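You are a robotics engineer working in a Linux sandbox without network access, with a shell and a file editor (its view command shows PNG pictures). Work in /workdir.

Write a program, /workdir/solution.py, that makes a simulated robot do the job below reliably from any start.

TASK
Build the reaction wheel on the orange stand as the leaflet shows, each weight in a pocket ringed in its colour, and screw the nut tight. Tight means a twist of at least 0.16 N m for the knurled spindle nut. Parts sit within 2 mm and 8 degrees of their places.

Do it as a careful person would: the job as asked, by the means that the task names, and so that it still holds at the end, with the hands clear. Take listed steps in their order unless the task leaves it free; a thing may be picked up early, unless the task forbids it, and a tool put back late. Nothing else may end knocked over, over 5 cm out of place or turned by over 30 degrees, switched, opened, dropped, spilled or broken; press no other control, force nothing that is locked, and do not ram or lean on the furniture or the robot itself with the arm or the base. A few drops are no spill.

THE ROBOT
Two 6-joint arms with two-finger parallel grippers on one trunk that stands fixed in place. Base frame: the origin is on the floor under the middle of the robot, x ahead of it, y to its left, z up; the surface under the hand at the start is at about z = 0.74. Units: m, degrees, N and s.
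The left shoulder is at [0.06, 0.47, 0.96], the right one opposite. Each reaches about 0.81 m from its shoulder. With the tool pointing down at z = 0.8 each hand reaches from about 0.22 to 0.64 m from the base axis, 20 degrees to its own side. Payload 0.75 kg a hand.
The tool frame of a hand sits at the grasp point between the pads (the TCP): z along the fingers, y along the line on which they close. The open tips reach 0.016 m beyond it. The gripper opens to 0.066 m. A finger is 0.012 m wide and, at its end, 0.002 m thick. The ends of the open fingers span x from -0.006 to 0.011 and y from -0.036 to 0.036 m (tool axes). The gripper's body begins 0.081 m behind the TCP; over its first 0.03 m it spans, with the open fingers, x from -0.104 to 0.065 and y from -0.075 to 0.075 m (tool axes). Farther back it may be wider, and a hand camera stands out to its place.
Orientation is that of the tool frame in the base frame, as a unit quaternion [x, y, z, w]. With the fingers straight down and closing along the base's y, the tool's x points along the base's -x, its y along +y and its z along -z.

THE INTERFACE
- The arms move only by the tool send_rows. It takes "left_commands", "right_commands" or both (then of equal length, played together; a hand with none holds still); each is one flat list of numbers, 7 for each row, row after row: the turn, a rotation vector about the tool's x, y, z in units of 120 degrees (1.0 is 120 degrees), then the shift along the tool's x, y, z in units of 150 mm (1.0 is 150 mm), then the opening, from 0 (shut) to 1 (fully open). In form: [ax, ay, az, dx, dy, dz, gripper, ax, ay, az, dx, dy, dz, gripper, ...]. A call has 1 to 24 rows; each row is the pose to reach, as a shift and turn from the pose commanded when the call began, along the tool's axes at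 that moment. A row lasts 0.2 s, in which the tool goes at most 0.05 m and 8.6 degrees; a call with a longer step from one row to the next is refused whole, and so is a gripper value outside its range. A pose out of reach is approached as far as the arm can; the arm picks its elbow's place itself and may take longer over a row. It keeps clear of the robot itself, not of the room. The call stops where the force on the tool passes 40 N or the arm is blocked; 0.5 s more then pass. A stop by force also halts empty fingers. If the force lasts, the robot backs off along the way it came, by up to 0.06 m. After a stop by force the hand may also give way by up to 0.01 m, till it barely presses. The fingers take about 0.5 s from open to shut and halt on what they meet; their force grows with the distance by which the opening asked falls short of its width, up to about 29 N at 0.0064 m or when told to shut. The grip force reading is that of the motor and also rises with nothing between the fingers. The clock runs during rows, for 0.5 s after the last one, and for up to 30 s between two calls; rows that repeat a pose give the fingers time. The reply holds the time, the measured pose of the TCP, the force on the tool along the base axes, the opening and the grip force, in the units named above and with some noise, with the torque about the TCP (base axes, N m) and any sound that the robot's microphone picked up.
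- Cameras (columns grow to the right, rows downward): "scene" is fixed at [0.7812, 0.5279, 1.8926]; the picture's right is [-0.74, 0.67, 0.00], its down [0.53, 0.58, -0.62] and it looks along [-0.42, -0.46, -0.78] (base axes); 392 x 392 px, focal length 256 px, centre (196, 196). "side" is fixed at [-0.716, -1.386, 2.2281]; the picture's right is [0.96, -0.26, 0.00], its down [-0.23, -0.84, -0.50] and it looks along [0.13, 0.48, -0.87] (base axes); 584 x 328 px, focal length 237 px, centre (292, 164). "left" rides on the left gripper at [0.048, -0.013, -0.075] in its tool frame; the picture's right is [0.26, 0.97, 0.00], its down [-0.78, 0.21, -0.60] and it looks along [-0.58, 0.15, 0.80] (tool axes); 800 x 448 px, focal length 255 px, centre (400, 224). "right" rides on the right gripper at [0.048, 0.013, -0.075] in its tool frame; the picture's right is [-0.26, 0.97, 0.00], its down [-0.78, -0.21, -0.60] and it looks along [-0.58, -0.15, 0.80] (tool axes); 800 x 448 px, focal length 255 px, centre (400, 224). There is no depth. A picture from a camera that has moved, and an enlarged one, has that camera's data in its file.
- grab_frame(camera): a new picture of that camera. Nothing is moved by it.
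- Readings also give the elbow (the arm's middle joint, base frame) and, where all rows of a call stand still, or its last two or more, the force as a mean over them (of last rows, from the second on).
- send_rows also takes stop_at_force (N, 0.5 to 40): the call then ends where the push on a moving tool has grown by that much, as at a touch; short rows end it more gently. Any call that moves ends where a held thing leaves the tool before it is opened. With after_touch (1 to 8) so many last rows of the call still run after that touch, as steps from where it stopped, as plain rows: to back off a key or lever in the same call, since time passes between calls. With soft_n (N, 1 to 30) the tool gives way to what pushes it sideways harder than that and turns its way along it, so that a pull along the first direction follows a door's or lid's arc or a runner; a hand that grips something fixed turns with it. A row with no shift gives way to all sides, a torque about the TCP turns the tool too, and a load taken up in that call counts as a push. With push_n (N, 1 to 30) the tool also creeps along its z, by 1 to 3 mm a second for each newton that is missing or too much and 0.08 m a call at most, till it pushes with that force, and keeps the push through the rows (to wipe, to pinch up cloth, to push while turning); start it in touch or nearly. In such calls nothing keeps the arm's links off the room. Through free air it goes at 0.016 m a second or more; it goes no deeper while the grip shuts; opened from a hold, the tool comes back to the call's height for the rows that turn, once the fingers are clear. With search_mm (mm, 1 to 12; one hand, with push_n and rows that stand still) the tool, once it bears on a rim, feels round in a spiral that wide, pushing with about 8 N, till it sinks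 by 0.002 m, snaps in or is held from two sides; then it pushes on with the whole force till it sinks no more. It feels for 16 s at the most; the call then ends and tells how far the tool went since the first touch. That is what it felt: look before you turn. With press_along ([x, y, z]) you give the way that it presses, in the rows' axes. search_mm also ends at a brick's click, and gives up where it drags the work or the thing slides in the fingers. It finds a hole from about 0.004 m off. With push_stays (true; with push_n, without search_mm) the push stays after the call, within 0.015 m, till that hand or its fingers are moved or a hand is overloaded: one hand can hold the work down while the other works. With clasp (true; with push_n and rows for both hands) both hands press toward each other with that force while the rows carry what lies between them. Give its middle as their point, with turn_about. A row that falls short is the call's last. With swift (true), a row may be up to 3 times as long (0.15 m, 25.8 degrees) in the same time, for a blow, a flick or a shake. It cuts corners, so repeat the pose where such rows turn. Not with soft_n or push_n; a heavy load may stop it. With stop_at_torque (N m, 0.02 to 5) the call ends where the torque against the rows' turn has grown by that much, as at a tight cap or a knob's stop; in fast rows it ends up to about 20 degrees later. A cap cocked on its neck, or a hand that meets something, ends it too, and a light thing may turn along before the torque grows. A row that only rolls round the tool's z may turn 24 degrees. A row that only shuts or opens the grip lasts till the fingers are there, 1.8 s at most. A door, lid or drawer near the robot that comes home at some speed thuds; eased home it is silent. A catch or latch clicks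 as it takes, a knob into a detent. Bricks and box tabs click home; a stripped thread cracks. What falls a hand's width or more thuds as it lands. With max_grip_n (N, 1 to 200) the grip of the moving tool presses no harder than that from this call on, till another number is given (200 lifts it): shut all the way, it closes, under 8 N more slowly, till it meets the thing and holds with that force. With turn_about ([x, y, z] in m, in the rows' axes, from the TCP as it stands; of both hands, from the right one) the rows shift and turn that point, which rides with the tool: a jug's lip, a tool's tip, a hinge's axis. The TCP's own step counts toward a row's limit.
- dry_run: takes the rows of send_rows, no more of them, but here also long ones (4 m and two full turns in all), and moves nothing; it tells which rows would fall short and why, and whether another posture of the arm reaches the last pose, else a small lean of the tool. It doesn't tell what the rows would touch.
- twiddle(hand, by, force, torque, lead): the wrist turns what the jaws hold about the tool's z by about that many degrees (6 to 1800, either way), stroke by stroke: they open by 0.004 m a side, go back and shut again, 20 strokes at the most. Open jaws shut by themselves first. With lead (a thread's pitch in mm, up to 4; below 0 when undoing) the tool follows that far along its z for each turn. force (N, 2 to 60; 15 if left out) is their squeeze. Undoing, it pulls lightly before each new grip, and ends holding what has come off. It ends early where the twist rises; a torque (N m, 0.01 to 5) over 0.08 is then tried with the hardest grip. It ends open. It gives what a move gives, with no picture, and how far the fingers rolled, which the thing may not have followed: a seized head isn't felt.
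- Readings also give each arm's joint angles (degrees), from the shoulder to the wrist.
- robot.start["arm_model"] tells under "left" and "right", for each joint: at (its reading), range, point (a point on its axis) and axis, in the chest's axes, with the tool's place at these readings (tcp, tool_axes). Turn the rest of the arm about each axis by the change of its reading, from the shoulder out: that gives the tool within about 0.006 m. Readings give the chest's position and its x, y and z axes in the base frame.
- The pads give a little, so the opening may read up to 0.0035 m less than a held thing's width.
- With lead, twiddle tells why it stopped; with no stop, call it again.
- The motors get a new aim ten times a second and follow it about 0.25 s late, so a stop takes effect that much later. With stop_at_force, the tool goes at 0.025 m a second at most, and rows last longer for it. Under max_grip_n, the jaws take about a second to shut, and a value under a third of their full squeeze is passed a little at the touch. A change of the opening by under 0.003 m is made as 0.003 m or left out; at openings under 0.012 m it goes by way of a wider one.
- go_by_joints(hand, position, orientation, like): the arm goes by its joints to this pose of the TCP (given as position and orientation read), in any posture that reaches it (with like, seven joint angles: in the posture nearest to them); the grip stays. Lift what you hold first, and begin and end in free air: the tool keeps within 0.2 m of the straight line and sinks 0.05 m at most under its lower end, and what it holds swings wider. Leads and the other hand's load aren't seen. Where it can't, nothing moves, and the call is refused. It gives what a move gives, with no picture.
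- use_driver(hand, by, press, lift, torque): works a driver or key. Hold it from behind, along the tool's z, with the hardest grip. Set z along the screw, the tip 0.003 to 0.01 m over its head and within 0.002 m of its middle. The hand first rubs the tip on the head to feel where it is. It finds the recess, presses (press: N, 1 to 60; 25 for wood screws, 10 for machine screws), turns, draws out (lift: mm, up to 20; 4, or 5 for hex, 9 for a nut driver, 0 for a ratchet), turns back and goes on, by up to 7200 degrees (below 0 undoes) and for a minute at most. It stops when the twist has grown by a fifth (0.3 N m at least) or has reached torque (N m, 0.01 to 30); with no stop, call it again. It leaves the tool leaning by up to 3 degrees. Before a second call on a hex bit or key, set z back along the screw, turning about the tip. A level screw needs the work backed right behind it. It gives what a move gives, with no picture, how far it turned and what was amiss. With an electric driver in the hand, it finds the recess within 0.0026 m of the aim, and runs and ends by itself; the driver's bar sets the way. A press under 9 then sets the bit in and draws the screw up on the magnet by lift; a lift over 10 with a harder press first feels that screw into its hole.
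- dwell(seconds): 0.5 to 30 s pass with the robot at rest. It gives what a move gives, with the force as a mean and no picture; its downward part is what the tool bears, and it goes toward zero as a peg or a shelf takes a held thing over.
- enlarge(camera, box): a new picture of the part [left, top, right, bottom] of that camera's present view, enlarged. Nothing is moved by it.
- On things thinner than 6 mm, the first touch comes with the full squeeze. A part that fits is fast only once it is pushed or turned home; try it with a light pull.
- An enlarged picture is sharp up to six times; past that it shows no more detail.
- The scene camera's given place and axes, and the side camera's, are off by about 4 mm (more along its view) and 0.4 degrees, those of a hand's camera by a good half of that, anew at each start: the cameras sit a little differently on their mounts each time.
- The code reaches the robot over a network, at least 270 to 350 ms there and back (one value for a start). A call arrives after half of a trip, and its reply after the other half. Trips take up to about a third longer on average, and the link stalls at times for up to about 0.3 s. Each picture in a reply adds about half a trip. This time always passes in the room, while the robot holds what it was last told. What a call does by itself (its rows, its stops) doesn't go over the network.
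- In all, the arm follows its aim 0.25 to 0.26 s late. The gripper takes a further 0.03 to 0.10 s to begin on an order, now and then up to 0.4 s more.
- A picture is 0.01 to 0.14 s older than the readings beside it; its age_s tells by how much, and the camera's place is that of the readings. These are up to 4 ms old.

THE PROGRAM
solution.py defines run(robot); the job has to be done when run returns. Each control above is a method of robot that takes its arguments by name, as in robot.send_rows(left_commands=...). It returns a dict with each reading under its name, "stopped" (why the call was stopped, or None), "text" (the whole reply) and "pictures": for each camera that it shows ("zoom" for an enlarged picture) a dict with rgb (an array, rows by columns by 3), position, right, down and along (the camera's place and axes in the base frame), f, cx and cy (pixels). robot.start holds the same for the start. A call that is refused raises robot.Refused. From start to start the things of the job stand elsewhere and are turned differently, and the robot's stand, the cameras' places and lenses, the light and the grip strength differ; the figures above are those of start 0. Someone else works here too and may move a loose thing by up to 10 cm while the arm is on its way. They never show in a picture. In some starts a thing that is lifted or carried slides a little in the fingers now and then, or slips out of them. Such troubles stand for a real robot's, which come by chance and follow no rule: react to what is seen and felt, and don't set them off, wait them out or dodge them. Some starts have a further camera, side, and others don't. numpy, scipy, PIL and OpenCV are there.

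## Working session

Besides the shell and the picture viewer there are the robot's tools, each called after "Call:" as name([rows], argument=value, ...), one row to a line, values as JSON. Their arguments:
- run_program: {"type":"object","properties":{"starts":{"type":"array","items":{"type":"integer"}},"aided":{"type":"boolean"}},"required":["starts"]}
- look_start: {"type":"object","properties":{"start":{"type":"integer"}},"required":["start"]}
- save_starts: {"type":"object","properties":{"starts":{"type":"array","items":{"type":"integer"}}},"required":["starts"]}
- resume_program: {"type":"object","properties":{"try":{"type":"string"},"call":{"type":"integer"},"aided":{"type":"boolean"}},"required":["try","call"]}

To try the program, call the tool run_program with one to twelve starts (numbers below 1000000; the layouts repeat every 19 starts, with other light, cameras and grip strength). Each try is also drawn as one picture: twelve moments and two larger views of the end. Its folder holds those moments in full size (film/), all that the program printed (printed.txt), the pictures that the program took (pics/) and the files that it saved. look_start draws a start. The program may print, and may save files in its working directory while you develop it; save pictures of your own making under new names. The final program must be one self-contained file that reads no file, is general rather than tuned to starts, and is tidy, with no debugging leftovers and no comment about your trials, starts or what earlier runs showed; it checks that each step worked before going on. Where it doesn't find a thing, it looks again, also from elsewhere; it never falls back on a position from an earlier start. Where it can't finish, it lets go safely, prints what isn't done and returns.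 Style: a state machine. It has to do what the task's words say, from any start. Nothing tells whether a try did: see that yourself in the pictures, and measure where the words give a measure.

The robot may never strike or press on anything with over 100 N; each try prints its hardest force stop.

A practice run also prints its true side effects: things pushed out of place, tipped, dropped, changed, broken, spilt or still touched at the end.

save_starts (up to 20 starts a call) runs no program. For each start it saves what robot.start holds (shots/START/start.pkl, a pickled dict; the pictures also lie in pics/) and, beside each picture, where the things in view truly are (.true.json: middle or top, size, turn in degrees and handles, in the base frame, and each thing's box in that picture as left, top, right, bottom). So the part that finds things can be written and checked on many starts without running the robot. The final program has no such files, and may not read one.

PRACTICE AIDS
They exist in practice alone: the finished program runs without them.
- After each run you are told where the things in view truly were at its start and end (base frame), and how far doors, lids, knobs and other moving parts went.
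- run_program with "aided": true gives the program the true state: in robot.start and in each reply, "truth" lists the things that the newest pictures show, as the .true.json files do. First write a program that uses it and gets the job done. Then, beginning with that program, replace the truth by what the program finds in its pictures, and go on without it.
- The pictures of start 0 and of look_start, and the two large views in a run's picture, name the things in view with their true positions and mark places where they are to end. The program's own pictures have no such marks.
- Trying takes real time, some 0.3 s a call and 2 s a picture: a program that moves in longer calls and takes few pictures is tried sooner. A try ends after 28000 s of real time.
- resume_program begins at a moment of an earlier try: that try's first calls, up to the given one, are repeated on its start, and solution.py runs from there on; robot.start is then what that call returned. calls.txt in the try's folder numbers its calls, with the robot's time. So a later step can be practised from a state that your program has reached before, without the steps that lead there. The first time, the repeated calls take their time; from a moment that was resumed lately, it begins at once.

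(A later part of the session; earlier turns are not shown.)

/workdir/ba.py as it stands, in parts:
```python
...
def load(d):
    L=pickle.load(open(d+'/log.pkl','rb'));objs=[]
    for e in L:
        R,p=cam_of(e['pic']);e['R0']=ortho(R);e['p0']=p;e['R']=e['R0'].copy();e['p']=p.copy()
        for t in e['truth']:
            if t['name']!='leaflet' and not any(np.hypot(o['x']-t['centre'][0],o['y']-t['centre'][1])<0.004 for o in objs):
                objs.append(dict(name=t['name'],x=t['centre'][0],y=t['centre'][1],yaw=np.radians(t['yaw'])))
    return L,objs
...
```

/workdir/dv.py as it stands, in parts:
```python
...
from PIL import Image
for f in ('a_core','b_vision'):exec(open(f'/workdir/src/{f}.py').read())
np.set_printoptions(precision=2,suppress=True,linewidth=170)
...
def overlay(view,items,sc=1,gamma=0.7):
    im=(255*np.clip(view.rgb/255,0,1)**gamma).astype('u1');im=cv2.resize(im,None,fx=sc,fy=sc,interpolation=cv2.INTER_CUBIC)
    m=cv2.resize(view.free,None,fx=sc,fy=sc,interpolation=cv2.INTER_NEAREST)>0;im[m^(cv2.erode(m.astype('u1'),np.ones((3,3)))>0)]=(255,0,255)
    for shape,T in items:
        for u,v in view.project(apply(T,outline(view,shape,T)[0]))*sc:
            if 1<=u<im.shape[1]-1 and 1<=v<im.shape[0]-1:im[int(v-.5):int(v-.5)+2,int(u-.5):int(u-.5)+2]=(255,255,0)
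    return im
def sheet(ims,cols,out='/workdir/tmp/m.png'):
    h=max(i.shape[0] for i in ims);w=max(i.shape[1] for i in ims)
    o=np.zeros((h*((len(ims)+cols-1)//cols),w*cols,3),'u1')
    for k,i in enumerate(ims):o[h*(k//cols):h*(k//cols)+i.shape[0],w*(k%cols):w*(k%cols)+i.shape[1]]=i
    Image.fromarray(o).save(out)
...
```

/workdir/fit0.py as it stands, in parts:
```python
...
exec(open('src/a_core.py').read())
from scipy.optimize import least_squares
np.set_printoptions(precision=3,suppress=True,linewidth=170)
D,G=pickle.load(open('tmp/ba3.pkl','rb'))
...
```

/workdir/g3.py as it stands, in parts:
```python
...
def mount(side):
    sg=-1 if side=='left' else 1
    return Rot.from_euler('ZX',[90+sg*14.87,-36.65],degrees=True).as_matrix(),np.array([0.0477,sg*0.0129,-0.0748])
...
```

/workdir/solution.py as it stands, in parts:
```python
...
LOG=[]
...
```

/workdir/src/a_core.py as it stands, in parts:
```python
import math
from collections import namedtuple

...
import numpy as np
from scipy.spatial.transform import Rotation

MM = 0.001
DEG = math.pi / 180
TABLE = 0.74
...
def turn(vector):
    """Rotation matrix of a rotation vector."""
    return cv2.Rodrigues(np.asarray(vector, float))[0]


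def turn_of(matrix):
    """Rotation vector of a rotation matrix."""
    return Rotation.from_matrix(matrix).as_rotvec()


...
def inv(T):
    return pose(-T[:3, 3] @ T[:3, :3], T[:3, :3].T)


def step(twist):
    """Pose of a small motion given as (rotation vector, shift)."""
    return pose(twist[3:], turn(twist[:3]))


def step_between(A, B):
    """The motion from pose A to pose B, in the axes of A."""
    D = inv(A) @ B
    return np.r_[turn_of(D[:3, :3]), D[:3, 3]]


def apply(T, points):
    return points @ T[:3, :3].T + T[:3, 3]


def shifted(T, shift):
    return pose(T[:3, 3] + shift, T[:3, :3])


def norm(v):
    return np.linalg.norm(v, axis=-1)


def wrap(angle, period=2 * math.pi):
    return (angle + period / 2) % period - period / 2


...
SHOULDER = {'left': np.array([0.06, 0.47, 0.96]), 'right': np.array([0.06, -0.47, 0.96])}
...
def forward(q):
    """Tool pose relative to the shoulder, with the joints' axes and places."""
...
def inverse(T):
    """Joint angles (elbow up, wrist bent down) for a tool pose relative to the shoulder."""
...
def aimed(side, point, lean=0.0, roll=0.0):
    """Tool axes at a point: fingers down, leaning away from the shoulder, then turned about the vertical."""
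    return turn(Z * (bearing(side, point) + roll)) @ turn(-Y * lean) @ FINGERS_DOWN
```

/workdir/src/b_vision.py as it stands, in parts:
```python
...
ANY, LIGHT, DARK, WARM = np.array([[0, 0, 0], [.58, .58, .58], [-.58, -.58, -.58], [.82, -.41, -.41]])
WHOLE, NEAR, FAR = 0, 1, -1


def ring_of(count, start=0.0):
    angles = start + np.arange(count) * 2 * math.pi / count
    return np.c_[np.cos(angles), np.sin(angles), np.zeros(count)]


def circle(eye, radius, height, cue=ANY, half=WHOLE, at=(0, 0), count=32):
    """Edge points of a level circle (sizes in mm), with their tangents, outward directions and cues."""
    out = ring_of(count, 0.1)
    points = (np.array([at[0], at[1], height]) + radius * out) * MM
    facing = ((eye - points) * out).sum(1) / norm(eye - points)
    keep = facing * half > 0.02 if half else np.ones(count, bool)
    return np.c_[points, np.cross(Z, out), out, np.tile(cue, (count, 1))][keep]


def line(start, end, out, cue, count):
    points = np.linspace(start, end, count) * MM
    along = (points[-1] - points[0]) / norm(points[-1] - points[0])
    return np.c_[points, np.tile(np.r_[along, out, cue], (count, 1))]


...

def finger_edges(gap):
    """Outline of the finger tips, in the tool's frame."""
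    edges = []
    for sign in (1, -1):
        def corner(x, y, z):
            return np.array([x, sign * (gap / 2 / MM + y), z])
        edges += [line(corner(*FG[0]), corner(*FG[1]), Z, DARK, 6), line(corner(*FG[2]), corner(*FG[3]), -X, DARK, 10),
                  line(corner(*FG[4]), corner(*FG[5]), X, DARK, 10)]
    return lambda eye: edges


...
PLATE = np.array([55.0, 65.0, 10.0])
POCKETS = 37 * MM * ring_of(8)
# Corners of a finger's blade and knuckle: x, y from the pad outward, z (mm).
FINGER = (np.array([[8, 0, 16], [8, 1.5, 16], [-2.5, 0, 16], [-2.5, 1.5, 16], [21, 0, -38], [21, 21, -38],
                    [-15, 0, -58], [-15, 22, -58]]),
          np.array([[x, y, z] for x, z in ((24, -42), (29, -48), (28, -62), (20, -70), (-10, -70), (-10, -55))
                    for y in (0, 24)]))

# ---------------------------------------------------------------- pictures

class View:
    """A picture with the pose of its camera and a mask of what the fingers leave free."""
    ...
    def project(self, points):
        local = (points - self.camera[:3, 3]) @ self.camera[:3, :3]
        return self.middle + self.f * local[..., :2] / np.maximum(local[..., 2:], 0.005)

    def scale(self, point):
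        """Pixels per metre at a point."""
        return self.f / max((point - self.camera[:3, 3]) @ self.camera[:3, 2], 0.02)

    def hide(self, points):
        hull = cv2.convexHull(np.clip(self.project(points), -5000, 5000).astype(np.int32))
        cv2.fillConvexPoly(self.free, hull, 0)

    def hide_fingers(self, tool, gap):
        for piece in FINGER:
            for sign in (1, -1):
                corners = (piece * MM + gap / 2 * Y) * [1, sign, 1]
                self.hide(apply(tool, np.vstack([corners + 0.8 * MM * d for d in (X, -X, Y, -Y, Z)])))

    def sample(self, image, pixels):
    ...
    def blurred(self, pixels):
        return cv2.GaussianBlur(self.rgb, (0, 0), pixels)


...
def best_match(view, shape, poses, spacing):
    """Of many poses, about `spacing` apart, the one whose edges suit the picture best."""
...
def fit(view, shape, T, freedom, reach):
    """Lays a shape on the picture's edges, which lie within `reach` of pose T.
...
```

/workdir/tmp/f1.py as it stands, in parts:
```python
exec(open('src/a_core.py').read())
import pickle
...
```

```bash
cd /workdir; python3 - <<'E'
import re
s=open('src/b_vision.py').read()
a=s.index('def finger_edges');b=s.index('# ---------------------------------------------------------------- pictures')
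s=s[:a]+'''def fingertip_edges(eye):
    """Outline of the tips of the open fingers, in the tool's frame."""
    return [line(np.multiply(start, [1, sign, 1]), np.multiply(end, [1, sign, 1]), out, DARK, 8)
            for sign in (1, -1) for start, end, out in (([7.4, 33.05, 15.7], [0, 32.95, 15.45], Z),
                                                        ([-2.6, 33.4, 11.7], [-10.4, 35.55, -10.25], -X),
                                                        ([9.1, 37, 12.6], [14, 47.05, -11.2], X))]


def fingers(gap):
    """The corners of the blades and knuckles of both fingers, in the tool's frame."""
    return [(piece * MM + gap / 2 * Y) * [1, sign, 1] for piece in (BLADE, KNUCKLE) for sign in (1, -1)]


'''+s[b:]
s=s.replace('''WHOLE, NEAR, FAR = 0, 1, -1
''','''WHOLE, NEAR, FAR = 0, 1, -1

# Sizes in mm. A finger's corners are x, y from the pad outward, z.
PLATE = np.array([55.0, 65.0, 10.0])
BLADE = np.array([[8, 0, 16], [8, 2.5, 16], [-1.3, 0, 16], [-1.3, 2.5, 16], [19.5, 0, -38], [19.5, 25.5, -38],
                  [-26, 6, -56], [-26, 24, -56]])
KNUCKLE = np.array([[x, y, z] for x, z in ((22, -42), (28, -49), (27, -62), (19, -70), (-15, -70), (-15, -55))
                    for y in (3, 23)])
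''')
s=s.replace('''def circle(eye''','''POCKETS = 37 * MM * ring_of(8)


def circle(eye''',1)
s=s.replace('''        for piece in FINGER:
            for sign in (1, -1):
                corners = (piece * MM + gap / 2 * Y) * [1, sign, 1]
                self.hide(apply(tool, np.vstack([corners + 0.8 * MM * d for d in (X, -X, Y, -Y, Z)])))
''','''        for corners in fingers(gap):
            self.hide(apply(tool, np.vstack([corners + 0.8 * MM * d for d in (X, -X, Y, -Y, Z)])))
''')
s+='''

def shifts(T, reach, spacing, axes=(X, Y)):
    """Poses on a grid round T, shifted along its own axes."""
    steps = np.arange(-round(reach / spacing), round(reach / spacing) + 1) * spacing
    return [T @ pose(np.array(amounts) @ np.array(axes)) for amounts in itertools.product(steps, repeat=len(axes))]


def leeway(tilt=0.0, spin=0.0, across=0.0, rise=0.0):
    """Freedom for a fit, from degrees and mm."""
    return np.array([tilt * DEG, tilt * DEG, spin * DEG, across * MM, across * MM, rise * MM])


# ---------------------------------------------------------------- colours

MAT, RED, ORANGE, YELLOW, GREEN, BLUE, GREY, BLACK = range(8)
HUES = np.array([178, 0, -40, -72, -150, 135]) * DEG
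MAT_COLOUR = np.array([0.59, 1.0, 0.98])


def white_balance(picture):
    """Gains that give the table's mat, the commonest cool colour in a picture, its true hue."""
    pixels = picture['rgb'][::4, ::4].reshape(-1, 3).astype(float)
    cool = pixels[(pixels[:, 1] > 1.25 * pixels[:, 0]) & (pixels[:, 2] > 0.7 * pixels[:, 1]) & (pixels[:, 1] > 50)]
    return MAT_COLOUR / np.median(cool / cool[:, 1:2], axis=0) if len(cool) > 100 else np.ones(3)


def colours(view):
    """The colour of each pixel, by name."""
    rgb = view.blurred(0.7)
    log = np.log(rgb + 3)
    chroma = log[..., 0] - log[..., 1] + 1j * (log[..., 2] - log[..., 1])
    names = np.abs(wrap(np.angle(chroma)[..., None] - HUES)).argmin(-1).astype(np.uint8)
    names[np.abs(chroma) < 0.25] = GREY
    light = rgb.max(-1)
    usual = np.percentile(light[view.free > 0], 60)
    names[light < np.where(names == GREY, 0.6, 0.3) * usual] = BLACK
    return names


def colours_at(view, names, points):
    """The colours that points have in the picture; -1 where they are out of sight."""
    pixels = view.project(points).astype(int)
    column, row = (np.clip(pixels[..., k], 0, names.shape[1 - k] - 1) for k in (0, 1))
    return np.where(view.free[row, column] > 0, names[row, column].astype(int), -1)
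'''
open('src/b_vision.py','w').write(s)
c=open('src/a_core.py').read()
c=c.replace('import math\n','import itertools\nimport math\n',1).replace('from scipy.spatial','from scipy.optimize import least_squares\nfrom scipy.spatial')
open('src/a_core.py','w').write(c)
E
cat > src/c_arm.py <<'E'


# ---------------------------------------------------------------- one arm with its camera

OPEN = 0.066
# The soft joints come to rest short of their command: by LAG when sinking, the shoulder by CLIMB more when rising.
LAG, CLIMB = np.array([0, 0.2, 0.2, -0.1, -0.3, 0.1]) * DEG, -1.7 * DEG
# How far the true arm may be from the read one: its joints, its foot, its hand; and the stand from its first guess.
DOUBT = np.r_[0.02, 0.015, 0.015, 0.04, 0.03, 0.05, leeway(0.5, 0.1, 3, 5), leeway(0.3, 0.3, 1, 1)]


class Slipped(Exception):
    """The part has left the fingers."""


class Blocked(Exception):
    """The arm could not follow its rows."""


def camera_of(picture):
    axes = np.array([picture['right'], picture['down'], picture['along']]).T
    return pose(picture['position'], Rotation.from_matrix(axes).as_matrix())


class Arm:
    """Keeps track of the joint angles commanded, and of how the true arm differs from its readings."""

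    def __init__(self, robot, side):
        self.robot, self.side, self.reading = robot, side, robot.start
        picture = robot.start['pictures'][side]
        self.given_mount = self.mount = inv(self.read_pose) @ camera_of(picture)
        self.balance = white_balance(picture)
        self.errors, self.sightings = np.zeros(len(DOUBT)), []
        self.lag, self.command = LAG.copy(), self.joints + LAG
        self.opening, self.holding = OPEN, None

    def read(self, name):
        return np.array(self.reading[f'{self.side}_{name}'])

    @property
    def read_pose(self):
        return pose(self.read('position'), Rotation.from_quat(self.read('orientation')).as_matrix())

    @property
    def joints(self):
        return inverse(shifted(self.read_pose, -SHOULDER[self.side]))

    @property
    def pose(self):
        return self.pose_at(self.joints)

    @property
    def push(self):
        """Upward force on the tool, with the joints' friction in it."""
        return self.read('ft_force')[2]

    def pose_at(self, joints, errors=None):
        """The true pose of the tool at these readings."""
        errors = self.errors if errors is None else errors
        return shifted(step(errors[6:12]) @ forward(joints + errors[:6])[0] @ step(errors[12:]), SHOULDER[self.side])

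    def joints_for(self, T):
        own = inv(step(self.errors[6:12])) @ shifted(T, -SHOULDER[self.side]) @ inv(step(self.errors[12:]))
        return inverse(own) - self.errors[:6]

    def ease(self, T):
        """How far the elbow stays from being stretched at pose T; negative if the arm cannot go there."""
        q = self.joints_for(T) / DEG
        fits = abs(q[0]) < 150 and -60 < q[1] < 98 and q[2] < 165 and 14 < q[4] < 118 and max(abs(q[[3, 5]])) < 165
        return (q[2] - 28) * DEG if fits else -1.0

    def play(self, path, opening=None, **options):
        """Runs through a list of joint commands."""
        self.opening = self.opening if opening is None else opening
        for first in range(0, len(path), 20):
            origin, rows = forward(self.command)[0], []
            for joints in path[first:first + 20]:
                move = step_between(origin, forward(joints)[0])
                rows += [*move[:3] / (120 * DEG), *move[3:] / 0.15, min(self.opening / OPEN, 1.0)]
            self.reading = self.robot.send_rows(**{f'{self.side}_commands': [float(v) for v in rows]}, **options)
            self.command = self.joints + self.lag if self.reading['stopped'] else joints
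            if self.holding and not self.grips(self.holding):
                raise Slipped
            if self.reading['stopped']:
                raise Blocked(self.reading['stopped'])

    def grips(self, kind):
        return -4 * MM < self.read('finger_gap') - kind.width < 2 * MM

    def set_fingers(self, opening, **options):
        if opening:
            self.holding = None
        self.play([self.command] * 4, opening, **options)

    def move(self, T, pace=0.03, opening=None):
        """Goes straight to a pose, `pace` metres a row."""
        start, goal = self.command - self.lag, self.joints_for(T)
        origin, end = forward(start)[0][:3, 3], forward(goal)[0][:3, 3]
        climb = np.eye(6)[1] * CLIMB * (goal[1] < self.joints[1] - 0.5 * DEG)
        count = math.ceil(max(norm(end - origin) / pace, np.abs(goal - start).max() / (7 * DEG), 1))
        while True:
            path = [inverse(pose(origin + share * (end - origin), forward(start + share * (goal - start))[0][:3, :3]))
                    + self.lag + share * climb for share in np.arange(1, count + 1) / count]
            poses = [forward(q)[0] for q in [self.command] + path]
            steps = np.array([step_between(*pair) for pair in zip(poses, poses[1:])])
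            if norm(steps[:, :3]).max() < 8 * DEG and norm(steps[:, 3:]).max() < 0.047:
                return self.play(path + path[-1:], opening)
            count += 1

    def sink_to(self, T):
        """Comes down onto a pose in free air, and learns how far the shoulder lags there."""
        self.move(T, 0.006)
        self.lag[1] = (self.command - self.joints)[1]

    def nudge(self, axes, point, target, level, gain=0.0, sweep=0.0, wiggle=0.0):
        """One small step of a point of the tool toward `target`, with the shoulder commanded down to `level`.

        The other joints learn their lag by `gain`. The wrist then swings the point through a spiral of
        radius `sweep`, and rolls to and fro by `wiggle`.
        """
        joints, height = self.joints, apply(self.pose, point)[2]
        now, next_, low = (self.joints_for(pose(np.r_[target[:2], z] - axes @ point, axes))
                           for z in (height, max(level, height - MM), level))
        others = np.arange(6) != 1
        self.lag[others] += gain * (now - joints)[others]
        path = [np.where(others, next_, low) + self.lag]
        if sweep or wiggle:
            T, pivots, places = forward(joints)
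            wrist = np.zeros((6, 2))
            wrist[3:5] = np.linalg.inv(np.cross(pivots[3:5], apply(T, point) - places[3:5]).T[:2])
            for phase in np.arange(1, 17) / 16 * math.pi:
                swing = sweep * math.sin(phase) * np.array([math.cos(5 * phase), math.sin(5 * phase)])
                path.append(path[0] + wrist @ swing + np.eye(6)[5] * wiggle * math.sin(2 * phase))
        self.play(path)

    def look(self, point=None, size=0.0):
        """A picture from the hand, enlarged round a point so that it shows `size` metres from top to bottom."""
        if point is None:
            picture = self.robot.grab_frame(camera=self.side)['pictures'][self.side]
        else:
            whole = View(self.robot.start['pictures'][self.side], self.pose @ self.mount)
            frame = np.array(whole.free.shape[::-1])
            box = frame * np.clip(size * whole.scale(point) / frame[1], 1 / 6, 1)
            corner = np.clip(whole.project(point) - box / 2, 0, frame - box)
            edges = [int(round(v)) for v in (*corner, *(corner + box))]
            picture = self.robot.enlarge(camera=self.side, box=edges)['pictures']['zoom']
        axes = (camera_of(picture) @ inv(self.given_mount))[:3, :3]
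        joints = inverse(pose(self.read('position') - SHOULDER[self.side], axes))
        tool = self.pose_at(joints)
        view = View(picture, tool @ self.mount, self.balance)
        view.joints, view.tool = joints, tool
        view.hide_fingers(tool, self.read('finger_gap'))
        return view

    def find_mount(self):
        """Places the camera on the hand by where it sees the tips of the open fingers."""
        view = self.look(apply(self.pose, 0.008 * Z), 0.055)
        view.free[2:-2, 2:-2] = 1
        rough = best_match(view, fingertip_edges, shifts(view.tool, 7.5 * MM, 1.5 * MM, (X, Y, Z)), 1.5 * MM)
        tips = fit(view, fingertip_edges, rough, leeway(0, 0, 5, 5), 1.5 * MM)
        if tips.quality > 0.7:
            self.mount = inv(tips.pose) @ view.camera
        return tips.quality > 0.7

    def calibrate(self, view, sighting, stand, stand_known):
        """Adds a sighting of the stand and solves for the arm's errors; returns the stand's pose."""
        spread = np.linalg.inv(sighting.information + np.eye(6)) + np.diag(leeway(0.08, 0.08, 0.25, 0.25) ** 2)
        self.sightings.append((view.joints, inv(view.tool) @ sighting.pose, np.linalg.cholesky(np.linalg.inv(spread)).T))
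        doubt = np.r_[DOUBT, np.array([0.1, 0.02, 0.02]) * (1e-4 if stand_known else 1)]

        def misses(x):
            moved = stand @ step(np.r_[0, 0, x[18:], 0])
            return np.concatenate([weight @ step_between(self.pose_at(joints, x[:18]) @ seen, moved)
                                   for joints, seen, weight in self.sightings] + [x / doubt])

        x = least_squares(misses, np.r_[self.errors, 0, 0, 0], loss='soft_l1', f_scale=2, x_scale=doubt, max_nfev=20).x
        self.errors = x[:18]
        return stand @ step(np.r_[0, 0, x[18:], 0])
E
cat > src/x8.py <<'E'

def peak_of_stand(view):
    gx,gy=np.meshgrid(np.arange(0.2,0.75,0.002),np.arange(-0.4,0.55,0.002),indexing='ij')
    P=np.stack([gx,gy,0*gx+TABLE+0.01],-1)
    c=colours_at(view,colours(view),P)
    m=cv2.morphologyEx((c==ORANGE).astype('u1'),cv2.MORPH_OPEN,np.ones((3,3)))
    s=cv2.blur(m.astype('f'),(55,55));i=np.unravel_index(s.argmax(),s.shape)
    n,l=cv2.connectedComponents(m);near=norm(P-P[i])<0.03*2
    k=np.bincount(l[near&(m>0)]).argmax()
    (x,y),(w,h),a=cv2.minAreaRect((P[l==k][:,:2]/MM).astype('f'))
    print('stand',s.max(),x,y,w,h,a)
    return pose([x*MM,y*MM,TABLE],turn(Z*wrap((a+90*(w>h))*DEG,math.pi)))
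def viewpoint(arm,point,distance,lean,side,spin):
    for extra in range(0,50,3):
        R=aimed(arm.side,point,(lean+extra)*DEG)@turn(X*side*DEG)@turn(Z*spin*DEG)
        T=pose(point-R@[0.015,0,distance],R)
        if arm.ease(T)>8*DEG:return T
def run(robot):
    np.set_printoptions(precision=2,suppress=True,linewidth=170)
    L,R=Arm(robot,'left'),Arm(robot,'right');arms=dict(left=L,right=R)
    def park(a):
        p=SHOULDER[a.side]*[1,0.75,1]+[0.27,0,0.02];a.move(pose(p,aimed(a.side,p)))
    p=robot.enlarge(camera='scene',box=[60,170,280,390])['pictures']['zoom']
    stand=peak_of_stand(View(p,camera_of(p),white_balance(p)));LOG=[]
    park(R)
    for a in (L,R):
        for k,v in enumerate([(0.26,0,0,0),(0.23,0,15,50),(0.21,0,-15,-50),(0.19,25,0,0),(0.18,15,20,110),(0.18,15,-20,-110),(0.16,0,0,0),(0.16,-15,0,30)]):
            T=viewpoint(a,stand[:3,3]+0.01*Z,*v)
            if T is None:print('skip',v);continue
            a.move(T)
            if k==0:print('mount',a.find_mount(),(a.mount[:3,3]-a.given_mount[:3,3])/MM)
            view=a.look(stand[:3,3]+0.01*Z,0.26 if k<2 else 0.2)
            guess=peak_of_stand(view) if k==0 else stand
            r=best_match(view,stand_edges,[t@pose(rotation=turn(Z*y*DEG)) for t in shifts(guess,16*MM,4*MM) for y in (-4,0,4)],4*MM)
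            s=fit(view,stand_edges,r,leeway(4,4,10,10),6*MM);s=fit(view,stand_edges,s.pose,leeway(4,4,10,10),2*MM)
            d=step_between(stand,s.pose);print(a.side,v,'q %.2f %.2f'%(s.quality,s.seen),d[:3]/DEG,d[3:]/MM,a.joints/DEG)
            LOG.append(dict(view=view,fit=s.pose,side=a.side,tag='cal'))
            if s.quality>0.5:stand=a.calibrate(view,s,stand,a is R)
        print(a.errors[:9]/DEG,a.errors[9:12]/MM,a.errors[12:15]/DEG,a.errors[15:]/MM,stand[:3,3]/MM,turn_of(stand[:3,:3])/DEG)
        for j,seen,w in a.sightings:d=step_between(stand,a.pose_at(j)@seen);print('   ',d[:3]/DEG,d[3:]/MM)
        for x in (0.32,0.47,0.62):
          for y in ((0.3,0.1) if a is L else (-0.15,0.05)):
            T=viewpoint(a,np.array([x,y,TABLE]),0.22,0,0,0)
            if T is None:print('skip',x,y);continue
            a.move(T);LOG.append(dict(view=a.look(),side=a.side,tag='survey'))
        park(a)
    import pickle
    for e in LOG:
        v=e.pop('view');e.update(rgb=np.clip(v.rgb,0,255).astype('u1'),f=v.f,middle=v.middle,camera=v.camera,free=v.free.astype('u1'))
    pickle.dump(LOG,open('log.pkl','wb'))
E
cat src/a_core.py src/b_vision.py src/c_arm.py src/x8.py > solution.py; python3 -c "import solution"
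```

```text
(no output)
```

Call:
run_program(starts=[0,3], aided=true)

```text
start 0: the program ran to its end; ended at 133 s after 70 calls; force stops 0; side effects: none; picture: runs/017_start0/film.png
truly, at the start (base frame, m): spacer ring middle [0.4, 0.207, 0.745], turned -93.0 degrees; pocketed reaction wheel middle [0.555, 0.369, 0.751], turned -61.0 degrees; brass rim weight middle [0.371, -0.063, 0.75], turned -86.0 degrees; steel rim weight middle [0.369, 0.055, 0.75], turned -113.0 degrees; aluminium rim weight middle [0.327, -0.113, 0.75], turned -63.0 degrees; steel rim weight middle [0.552, -0.109, 0.75], turned -74.0 degrees; brass rim weight middle [0.382, -0.005, 0.75], turned -55.0 degrees; steel rim weight middle [0.397, -0.145, 0.75], turned -106.0 degrees; steel rim weight middle [0.497, -0.061, 0.75], turned -85.0 degrees; clamp disc middle [0.589, -0.025, 0.746], turned -84.0 degrees; knurled spindle nut middle [0.513, 0.229, 0.747], turned -57.0 degrees
truly, at the end (base frame, m): pocketed reaction wheel middle [0.555, 0.369, 0.751], turned -61.0 degrees; aluminium rim weight middle [0.327, -0.113, 0.75], turned -63.0 degrees; steel rim weight middle [0.552, -0.109, 0.75], turned -74.0 degrees; aluminium rim weight middle [0.573, 0.045, 0.75], turned -112.0 degrees; steel rim weight middle [0.497, -0.061, 0.75], turned -85.0 degrees; clamp disc middle [0.589, -0.025, 0.746], turned -84.0 degrees; knurled spindle nut middle [0.513, 0.229, 0.747], turned -57.0 degrees
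) q 0.84 0.86 [ 0.15 -0.08  0.17] [-0.01  0.61  0.01] [-24.31  27.83  80.99 -28.76  64.68 138.47]
left (0.18, 15, -20, -110) q 0.84 0.75 [ 0.05 -0.   -0.12] [-0.35 -0.12 -0.13] [ -52.23   28.82   80.25   22.43   64.88 -134.3 ]
left (0.16, 0, 0, 0) q 0.90 0.86 [-0.01 -0.07  0.02] [-0.08 -0.05  0.23] [-38.51  47.07  44.61  -3.09  86.32   1.76]
left (0.16, -15, 0, 30) q 0.88 0.82 [-0.05 -0.04  0.01] [-0.19  0.12  0.14] [-39.01  46.35  45.42  -3.05  85.83  31.01]
[ 0.    0.46 -0.1   2.9  -1.05 -1.82  0.05 -0.23  0.  ] [ 0.   -0.    0.45] [-0.05 -0.04 -0.02] [-0.55 -0.01 -0.52] [500.96 119.06 740.  ] [0.   0.   0.87]
    [-0.04 -0.1   0.04] [-0.05  0.1  -0.02]
    [-0.04  0.01 -0.01] [ 0.05 -0.01  0.09]
    [-0.02  0.02 -0.03] [0.03 0.08 0.07]
    [-0.04  0.03 -0.05] [ 0.23 -0.29 -0.37]
    [ 0.02 -0.    0.07] [ 0.03  0.08 -0.01]
    [ 0.04 -0.04 -0.09] [-0.06  0.   -0.13]
    [-0.01 -0.04  0.02] [ 0.   -0.06  0.13]
    [-0.04 -0.03  0.01] [-0.14  0.08  0.11]
mount True [-0.51 -1.35  2.01]
stand 0.68694216 486.0 114.0 132.0 108.0 90.0
right (0.26, 0, 0, 0) q 0.87 0.81 [ 1.76  1.73 -1.42] [-14.56  -4.81   0.59] [53.28 40.48 46.05 -0.22 66.47  0.55]
right (0.23, 0, 15, 50) q 0.91 0.86 [0.04 0.54 0.44] [-1.67  0.35 -0.79] [ 63.12  43.76  47.03 -19.71  66.34  70.15]
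right (0.21, 0, -15, -50) q 0.83 0.82 [-0.2  -0.44 -0.27] [ 0.7  -1.21  0.81] [ 42.68  46.85  44.83  23.44  65.42 -67.2 ]
right (0.19, 25, 0, 0) q 0.81 0.84 [ 0.24 -0.06  0.01] [-0.4  -0.5  -0.57] [52.57 52.27 34.5   1.86 68.49  1.08]
right (0.18, 15, 20, 110) q 0.85 0.83 [-0.3  -0.12 -0.11] [ 0.12 -0.02 -0.17] [ 64.33  49.82  46.53 -25.84  63.28 135.73]
right (0.18, 15, -20, -110) q 0.86 0.86 [-0.11 -0.26 -0.16] [-0.04 -0.02  0.21] [  40.84   50.66   46.94   29.65   63.21 -133.57]
right (0.16, 0, 0, 0) q 0.82 0.83 [ 0.14 -0.05 -0.01] [-0.02 -0.19  0.47] [52.43 51.91 41.4   2.16 59.54  0.61]
right (0.16, -15, 0, 30) q 0.83 0.81 [ 0.18 -0.13  0.04] [ 0.19 -0.   -0.46] [51.86 51.33 42.63  2.27 58.71 30.04]
[ 1.2   0.4  -0.87 -2.28  0.64 -0.47  0.02  0.18  0.01] [12.74  6.87 -1.13] [ 0.17 -0.1  -0.01] [-0.2   0.06 -0.76] [500.96 119.06 740.  ] [0.   0.   0.87]
    [ 0.14 -0.15 -0.02] [ 0.2   0.18 -0.52]
    [-0.01  0.23  0.07] [-0.07 -0.04  0.38]
    [-0.1  -0.11 -0.04] [-0.04  0.08  0.11]
    [ 0.12 -0.06  0.01] [-0.21 -0.11 -0.3 ]
    [-0.11  0.05 -0.02] [ 0.08  0.12 -0.08]
    [-0.06 -0.09 -0.05] [-0.05 -0.03  0.11]
    [ 0.07 -0.03 -0.02] [-0.06 -0.13  0.44]
    [ 0.14 -0.11  0.03] [ 0.16  0.02 -0.38]

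start 3: the program crashed; ended at 1 s after 1 calls; force stops 0; side effects: none; picture: runs/017_start3/film.png
truly, at the start (base frame, m): spacer ring middle [0.4, 0.159, 0.745], turned -94.0 degrees; pocketed reaction wheel middle [0.557, 0.341, 0.751], turned -68.0 degrees; brass rim weight middle [0.602, -0.006, 0.75], turned -104.0 degrees; steel rim weight middle [0.343, 0.092, 0.75], turned -115.0 degrees; aluminium rim weight middle [0.378, -0.114, 0.75], turned -53.0 degrees; brass rim weight middle [0.319, -0.05, 0.75], turned -66.0 degrees; steel rim weight middle [0.415, -0.125, 0.75], turned -105.0 degrees; aluminium rim weight middle [0.452, -0.032, 0.75], turned -62.0 degrees; steel rim weight middle [0.376, 0.018, 0.75], turned -110.0 degrees; clamp disc middle [0.621, -0.092, 0.746], turned -84.0 degrees; knurled spindle nut middle [0.607, 0.19, 0.747], turned -87.0 degrees
truly, at the end (base frame, m): spacer ring middle [0.4, 0.159, 0.745], turned -94.0 degrees; pocketed reaction wheel middle [0.557, 0.341, 0.751], turned -68.0 degrees; brass rim weight middle [0.602, -0.006, 0.75], turned -104.0 degrees; steel rim weight middle [0.343, 0.092, 0.75], turned -115.0 degrees; aluminium rim weight middle [0.378, -0.114, 0.75], turned -53.0 degrees; brass rim weight middle [0.319, -0.05, 0.75], turned -66.0 degrees; steel rim weight middle [0.415, -0.125, 0.75], turned -105.0 degrees; aluminium rim weight middle [0.452, -0.032, 0.75], turned -62.0 degrees; steel rim weight middle [0.376, 0.018, 0.75], turned -110.0 degrees; clamp disc middle [0.621, -0.092, 0.746], turned -84.0 degrees; knurled spindle nut middle [0.607, 0.19, 0.747], turned -87.0 degrees
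Traceback (most recent call last):
  File "solution.py", line 562, in run
    stand=peak_of_stand(View(p,camera_of(p),white_balance(p)));LOG=[]
  File "solution.py", line 547, in peak_of_stand
    k=np.bincount(l[near&(m>0)]).argmax()
ValueError: attempt to get argmax of an empty sequence
```

```bash
cd /workdir; cat > src/d_bench.py <<'E'


# ---------------------------------------------------------------- the parts, and finding them

# rim: radii between which its top shows `colour`; width: where it is gripped; tips: height of the finger tips then.
Kind = namedtuple('Kind', 'name colour shape radius height rim face width tips')
STAND = Kind('stand', ORANGE, stand_edges, 0.085, 0.095, (0.030, 0.052), 0.010, 0, 0)
SPACER = Kind('spacer', BLUE, spacer_edges, 0.013, 0.010, (0.008, 0.012), 0.010, 0.026, 0.002)
WHEEL = Kind('wheel', BLACK, wheel_edges, 0.050, 0.023, (0.010, 0.047), 0.012, 0.026, 0.0135)
DISC = Kind('clamp disc', GREY, disc_edges, 0.039, 0.013, (0.014, 0.036), 0.003, 0.026, 0.005)
NUT = Kind('nut', GREEN, nut_edges, 0.015, 0.015, (0.006, 0.013), 0.015, 0.030, 0.003)
WEIGHTS = {colour: Kind(f'{name} weight', colour, weight_edges, 0.007, 0.020, (0, 0.0045), 0.020, 0.014, 0.011)
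           for colour, name in ((RED, 'red'), (GREY, 'steel'), (YELLOW, 'brass'))}
KINDS = [WHEEL, DISC, NUT, SPACER, *WEIGHTS.values()]

CELL = 1.5 * MM
GRID = np.stack(np.meshgrid(np.arange(0.18, 0.82, CELL), np.arange(-0.42, 0.58, CELL), [TABLE], indexing='ij'), -1)[:, :, 0]


def round_share(mask, inner, outer):
    """For each cell, the share of a ring round it that the mask covers."""
    steps = np.arange(-math.ceil(outer / CELL), math.ceil(outer / CELL) + 1) * CELL
    radii = np.hypot(*np.meshgrid(steps, steps))
    ring = ((radii >= inner) & (radii <= outer)).astype(np.float32)
    return cv2.filter2D(mask.astype(np.float32), -1, ring / ring.sum(), borderType=cv2.BORDER_CONSTANT)


def spots(plan, kind):
    """The places in a colour plan of the table that look like a kind of thing, the likeliest first."""
    inside = round_share(plan == kind.colour, *kind.rim)
    around = round_share(plan == MAT, kind.radius + 4 * MM, kind.radius + 14 * MM)
    score = (inside + around) * (inside > (0.45 if kind.radius >= WHEEL.radius else 0.65)) * (around > 0.3)
    places = []
    while score.max() > 0 and len(places) < 8:
        places.append(GRID[np.unravel_index(score.argmax(), score.shape)])
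        score[norm(GRID - places[-1]) < kind.radius + 12 * MM] = 0
    return places


def spun(poses, angles):
    return [T @ pose(rotation=turn(Z * angle * DEG)) for T in poses for angle in angles]


def measure(view, kind, T, reach, freedom, angles=(0,)):
    """Finds a thing within `reach` of pose T, or turned from it by one of the angles."""
    spacing = max(reach / 5, 0.5 * MM)
    T = best_match(view, kind.shape, spun(shifts(T, reach, spacing), angles), spacing)
    return fit(view, kind.shape, T, freedom, max(1.5 * spacing, 1.2 * MM))


def ring_colours(view, names, T):
    """The colour of each ring of a wheel at pose T; None where it cannot be told."""
    seen = colours_at(view, names, apply(T, POCKETS[:, None] + 8.9 * MM * ring_of(24) + WHEEL.face * Z))
    votes = np.array([(seen == RED).sum(1), (seen == GREY).sum(1), np.isin(seen, (YELLOW, ORANGE)).sum(1)])
    return [(RED, GREY, YELLOW)[v.argmax()] if v.max() >= 6 else None for v in votes.T]


def yellow_first(view, names, T):
    """The wheel's pose with x through the yellow pockets, which is along its slotted bore."""
    rings = ring_colours(view, names, T)
    marks = [sum(rings[(first + k) % 8] == colour for k, colour in enumerate((YELLOW, GREY, RED, GREY) * 2))
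             for first in range(4)]
    return T @ pose(rotation=turn(Z * np.argmax(marks) * 45 * DEG)) if max(marks) >= 4 else None


def find_parts(view, names):
    """The loose parts that stand on the table in a picture, as (kind, pose)."""
    found, plans = [], {}
    for kind in KINDS:
        if kind.face not in plans:
            plans[kind.face] = colours_at(view, names, GRID + kind.face * Z)
        for place in spots(plans[kind.face], kind):
            taken = any(norm(T[:3, 3] - place) < other.radius + kind.radius for other, T in found)
            if taken or norm(place - view.camera[:3, 3]) > 0.42:
                continue
            seen = measure(view, kind, pose(place), 10 * MM, leeway(0, 10 * (kind is WHEEL), 5, 0),
                           range(0, 45, 5) if kind is WHEEL else (0,))
            T = yellow_first(view, names, seen.pose) if kind is WHEEL else seen.pose
            if T is not None and seen.quality > 0.6 and seen.seen > 0.7:
                found.append((kind, T))
    return found
E
sed -i "s/for f in ('a_core','b_vision')/for f in ('a_core','b_vision','c_arm','d_bench')/" dv.py
cat >> dv.py <<'E'
def view_of(e):
    v=View(dict(rgb=e['rgb'],f=e['f'],cx=e['middle'][0],cy=e['middle'][1]),e['camera']);v.free=e['free'].astype('f');return v
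PAL=np.array([(0,120,120),(255,0,0),(255,128,0),(255,255,0),(0,255,0),(0,0,255),(220,220,220),(0,0,0)],'u1')
E
cat > tmp/t1.py <<'E'
exec(open('dv.py').read())
import time
L=pickle.load(open('runs/017_start0/log.pkl','rb'));ims=[]
for e in L:
    if e['tag']!='survey':continue
    v=view_of(e);t=time.time();n=colours(v);F=find_parts(v,n)
    print(e['side'],'%.2f'%(time.time()-t),[(k.name[:5],*(T[:2,3]/MM).round().astype(int).tolist()) for k,T in F])
    ims.append(overlay(v,[(k.shape,T) for k,T in F])[:260]);ims.append(PAL[n][:260])
sheet(ims[:12],2)
E
python3 tmp/t1.py
```

```text
left 0.42 [('nut', 521, 238), ('space', 408, 214)]
left 0.44 [('nut', 521, 239), ('space', 408, 214), ('steel', 379, 62), ('steel', 410, -138), ('steel', 509, -52), ('brass', 393, 2), ('brass', 383, -56)]
left 0.54 [('wheel', 561, 380), ('nut', 521, 238)]
left 0.56 [('clamp', 601, -15), ('nut', 520, 238), ('red w', 340, -107), ('steel', 410, -137), ('steel', 564, -99), ('brass', 393, 2), ('brass', 383, -55)]
left 0.45 []
left 0.43 [('clamp', 600, -15), ('red w', 583, 55), ('steel', 564, -99)]
right 0.50 [('red w', 339, -104), ('steel', 409, -135), ('steel', 507, -49), ('steel', 564, -97), ('steel', 378, 65), ('brass', 382, -53), ('brass', 392, 6)]
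right 0.48 [('space', 408, 217), ('steel', 379, 64), ('steel', 508, -50), ('steel', 565, -98), ('brass', 393, 4), ('brass', 383, -54)]
right 0.45 [('clamp', 600, -13), ('steel', 377, 64), ('steel', 507, -51), ('steel', 562, -98), ('brass', 391, 4), ('brass', 381, -54)]
right 0.49 [('clamp', 601, -15), ('nut', 519, 239), ('space', 407, 215), ('steel', 507, -52), ('steel', 564, -99)]
right 0.36 [('clamp', 598, -14), ('steel', 562, -100)]
right 0.49 [('nut', 519, 238)]
```

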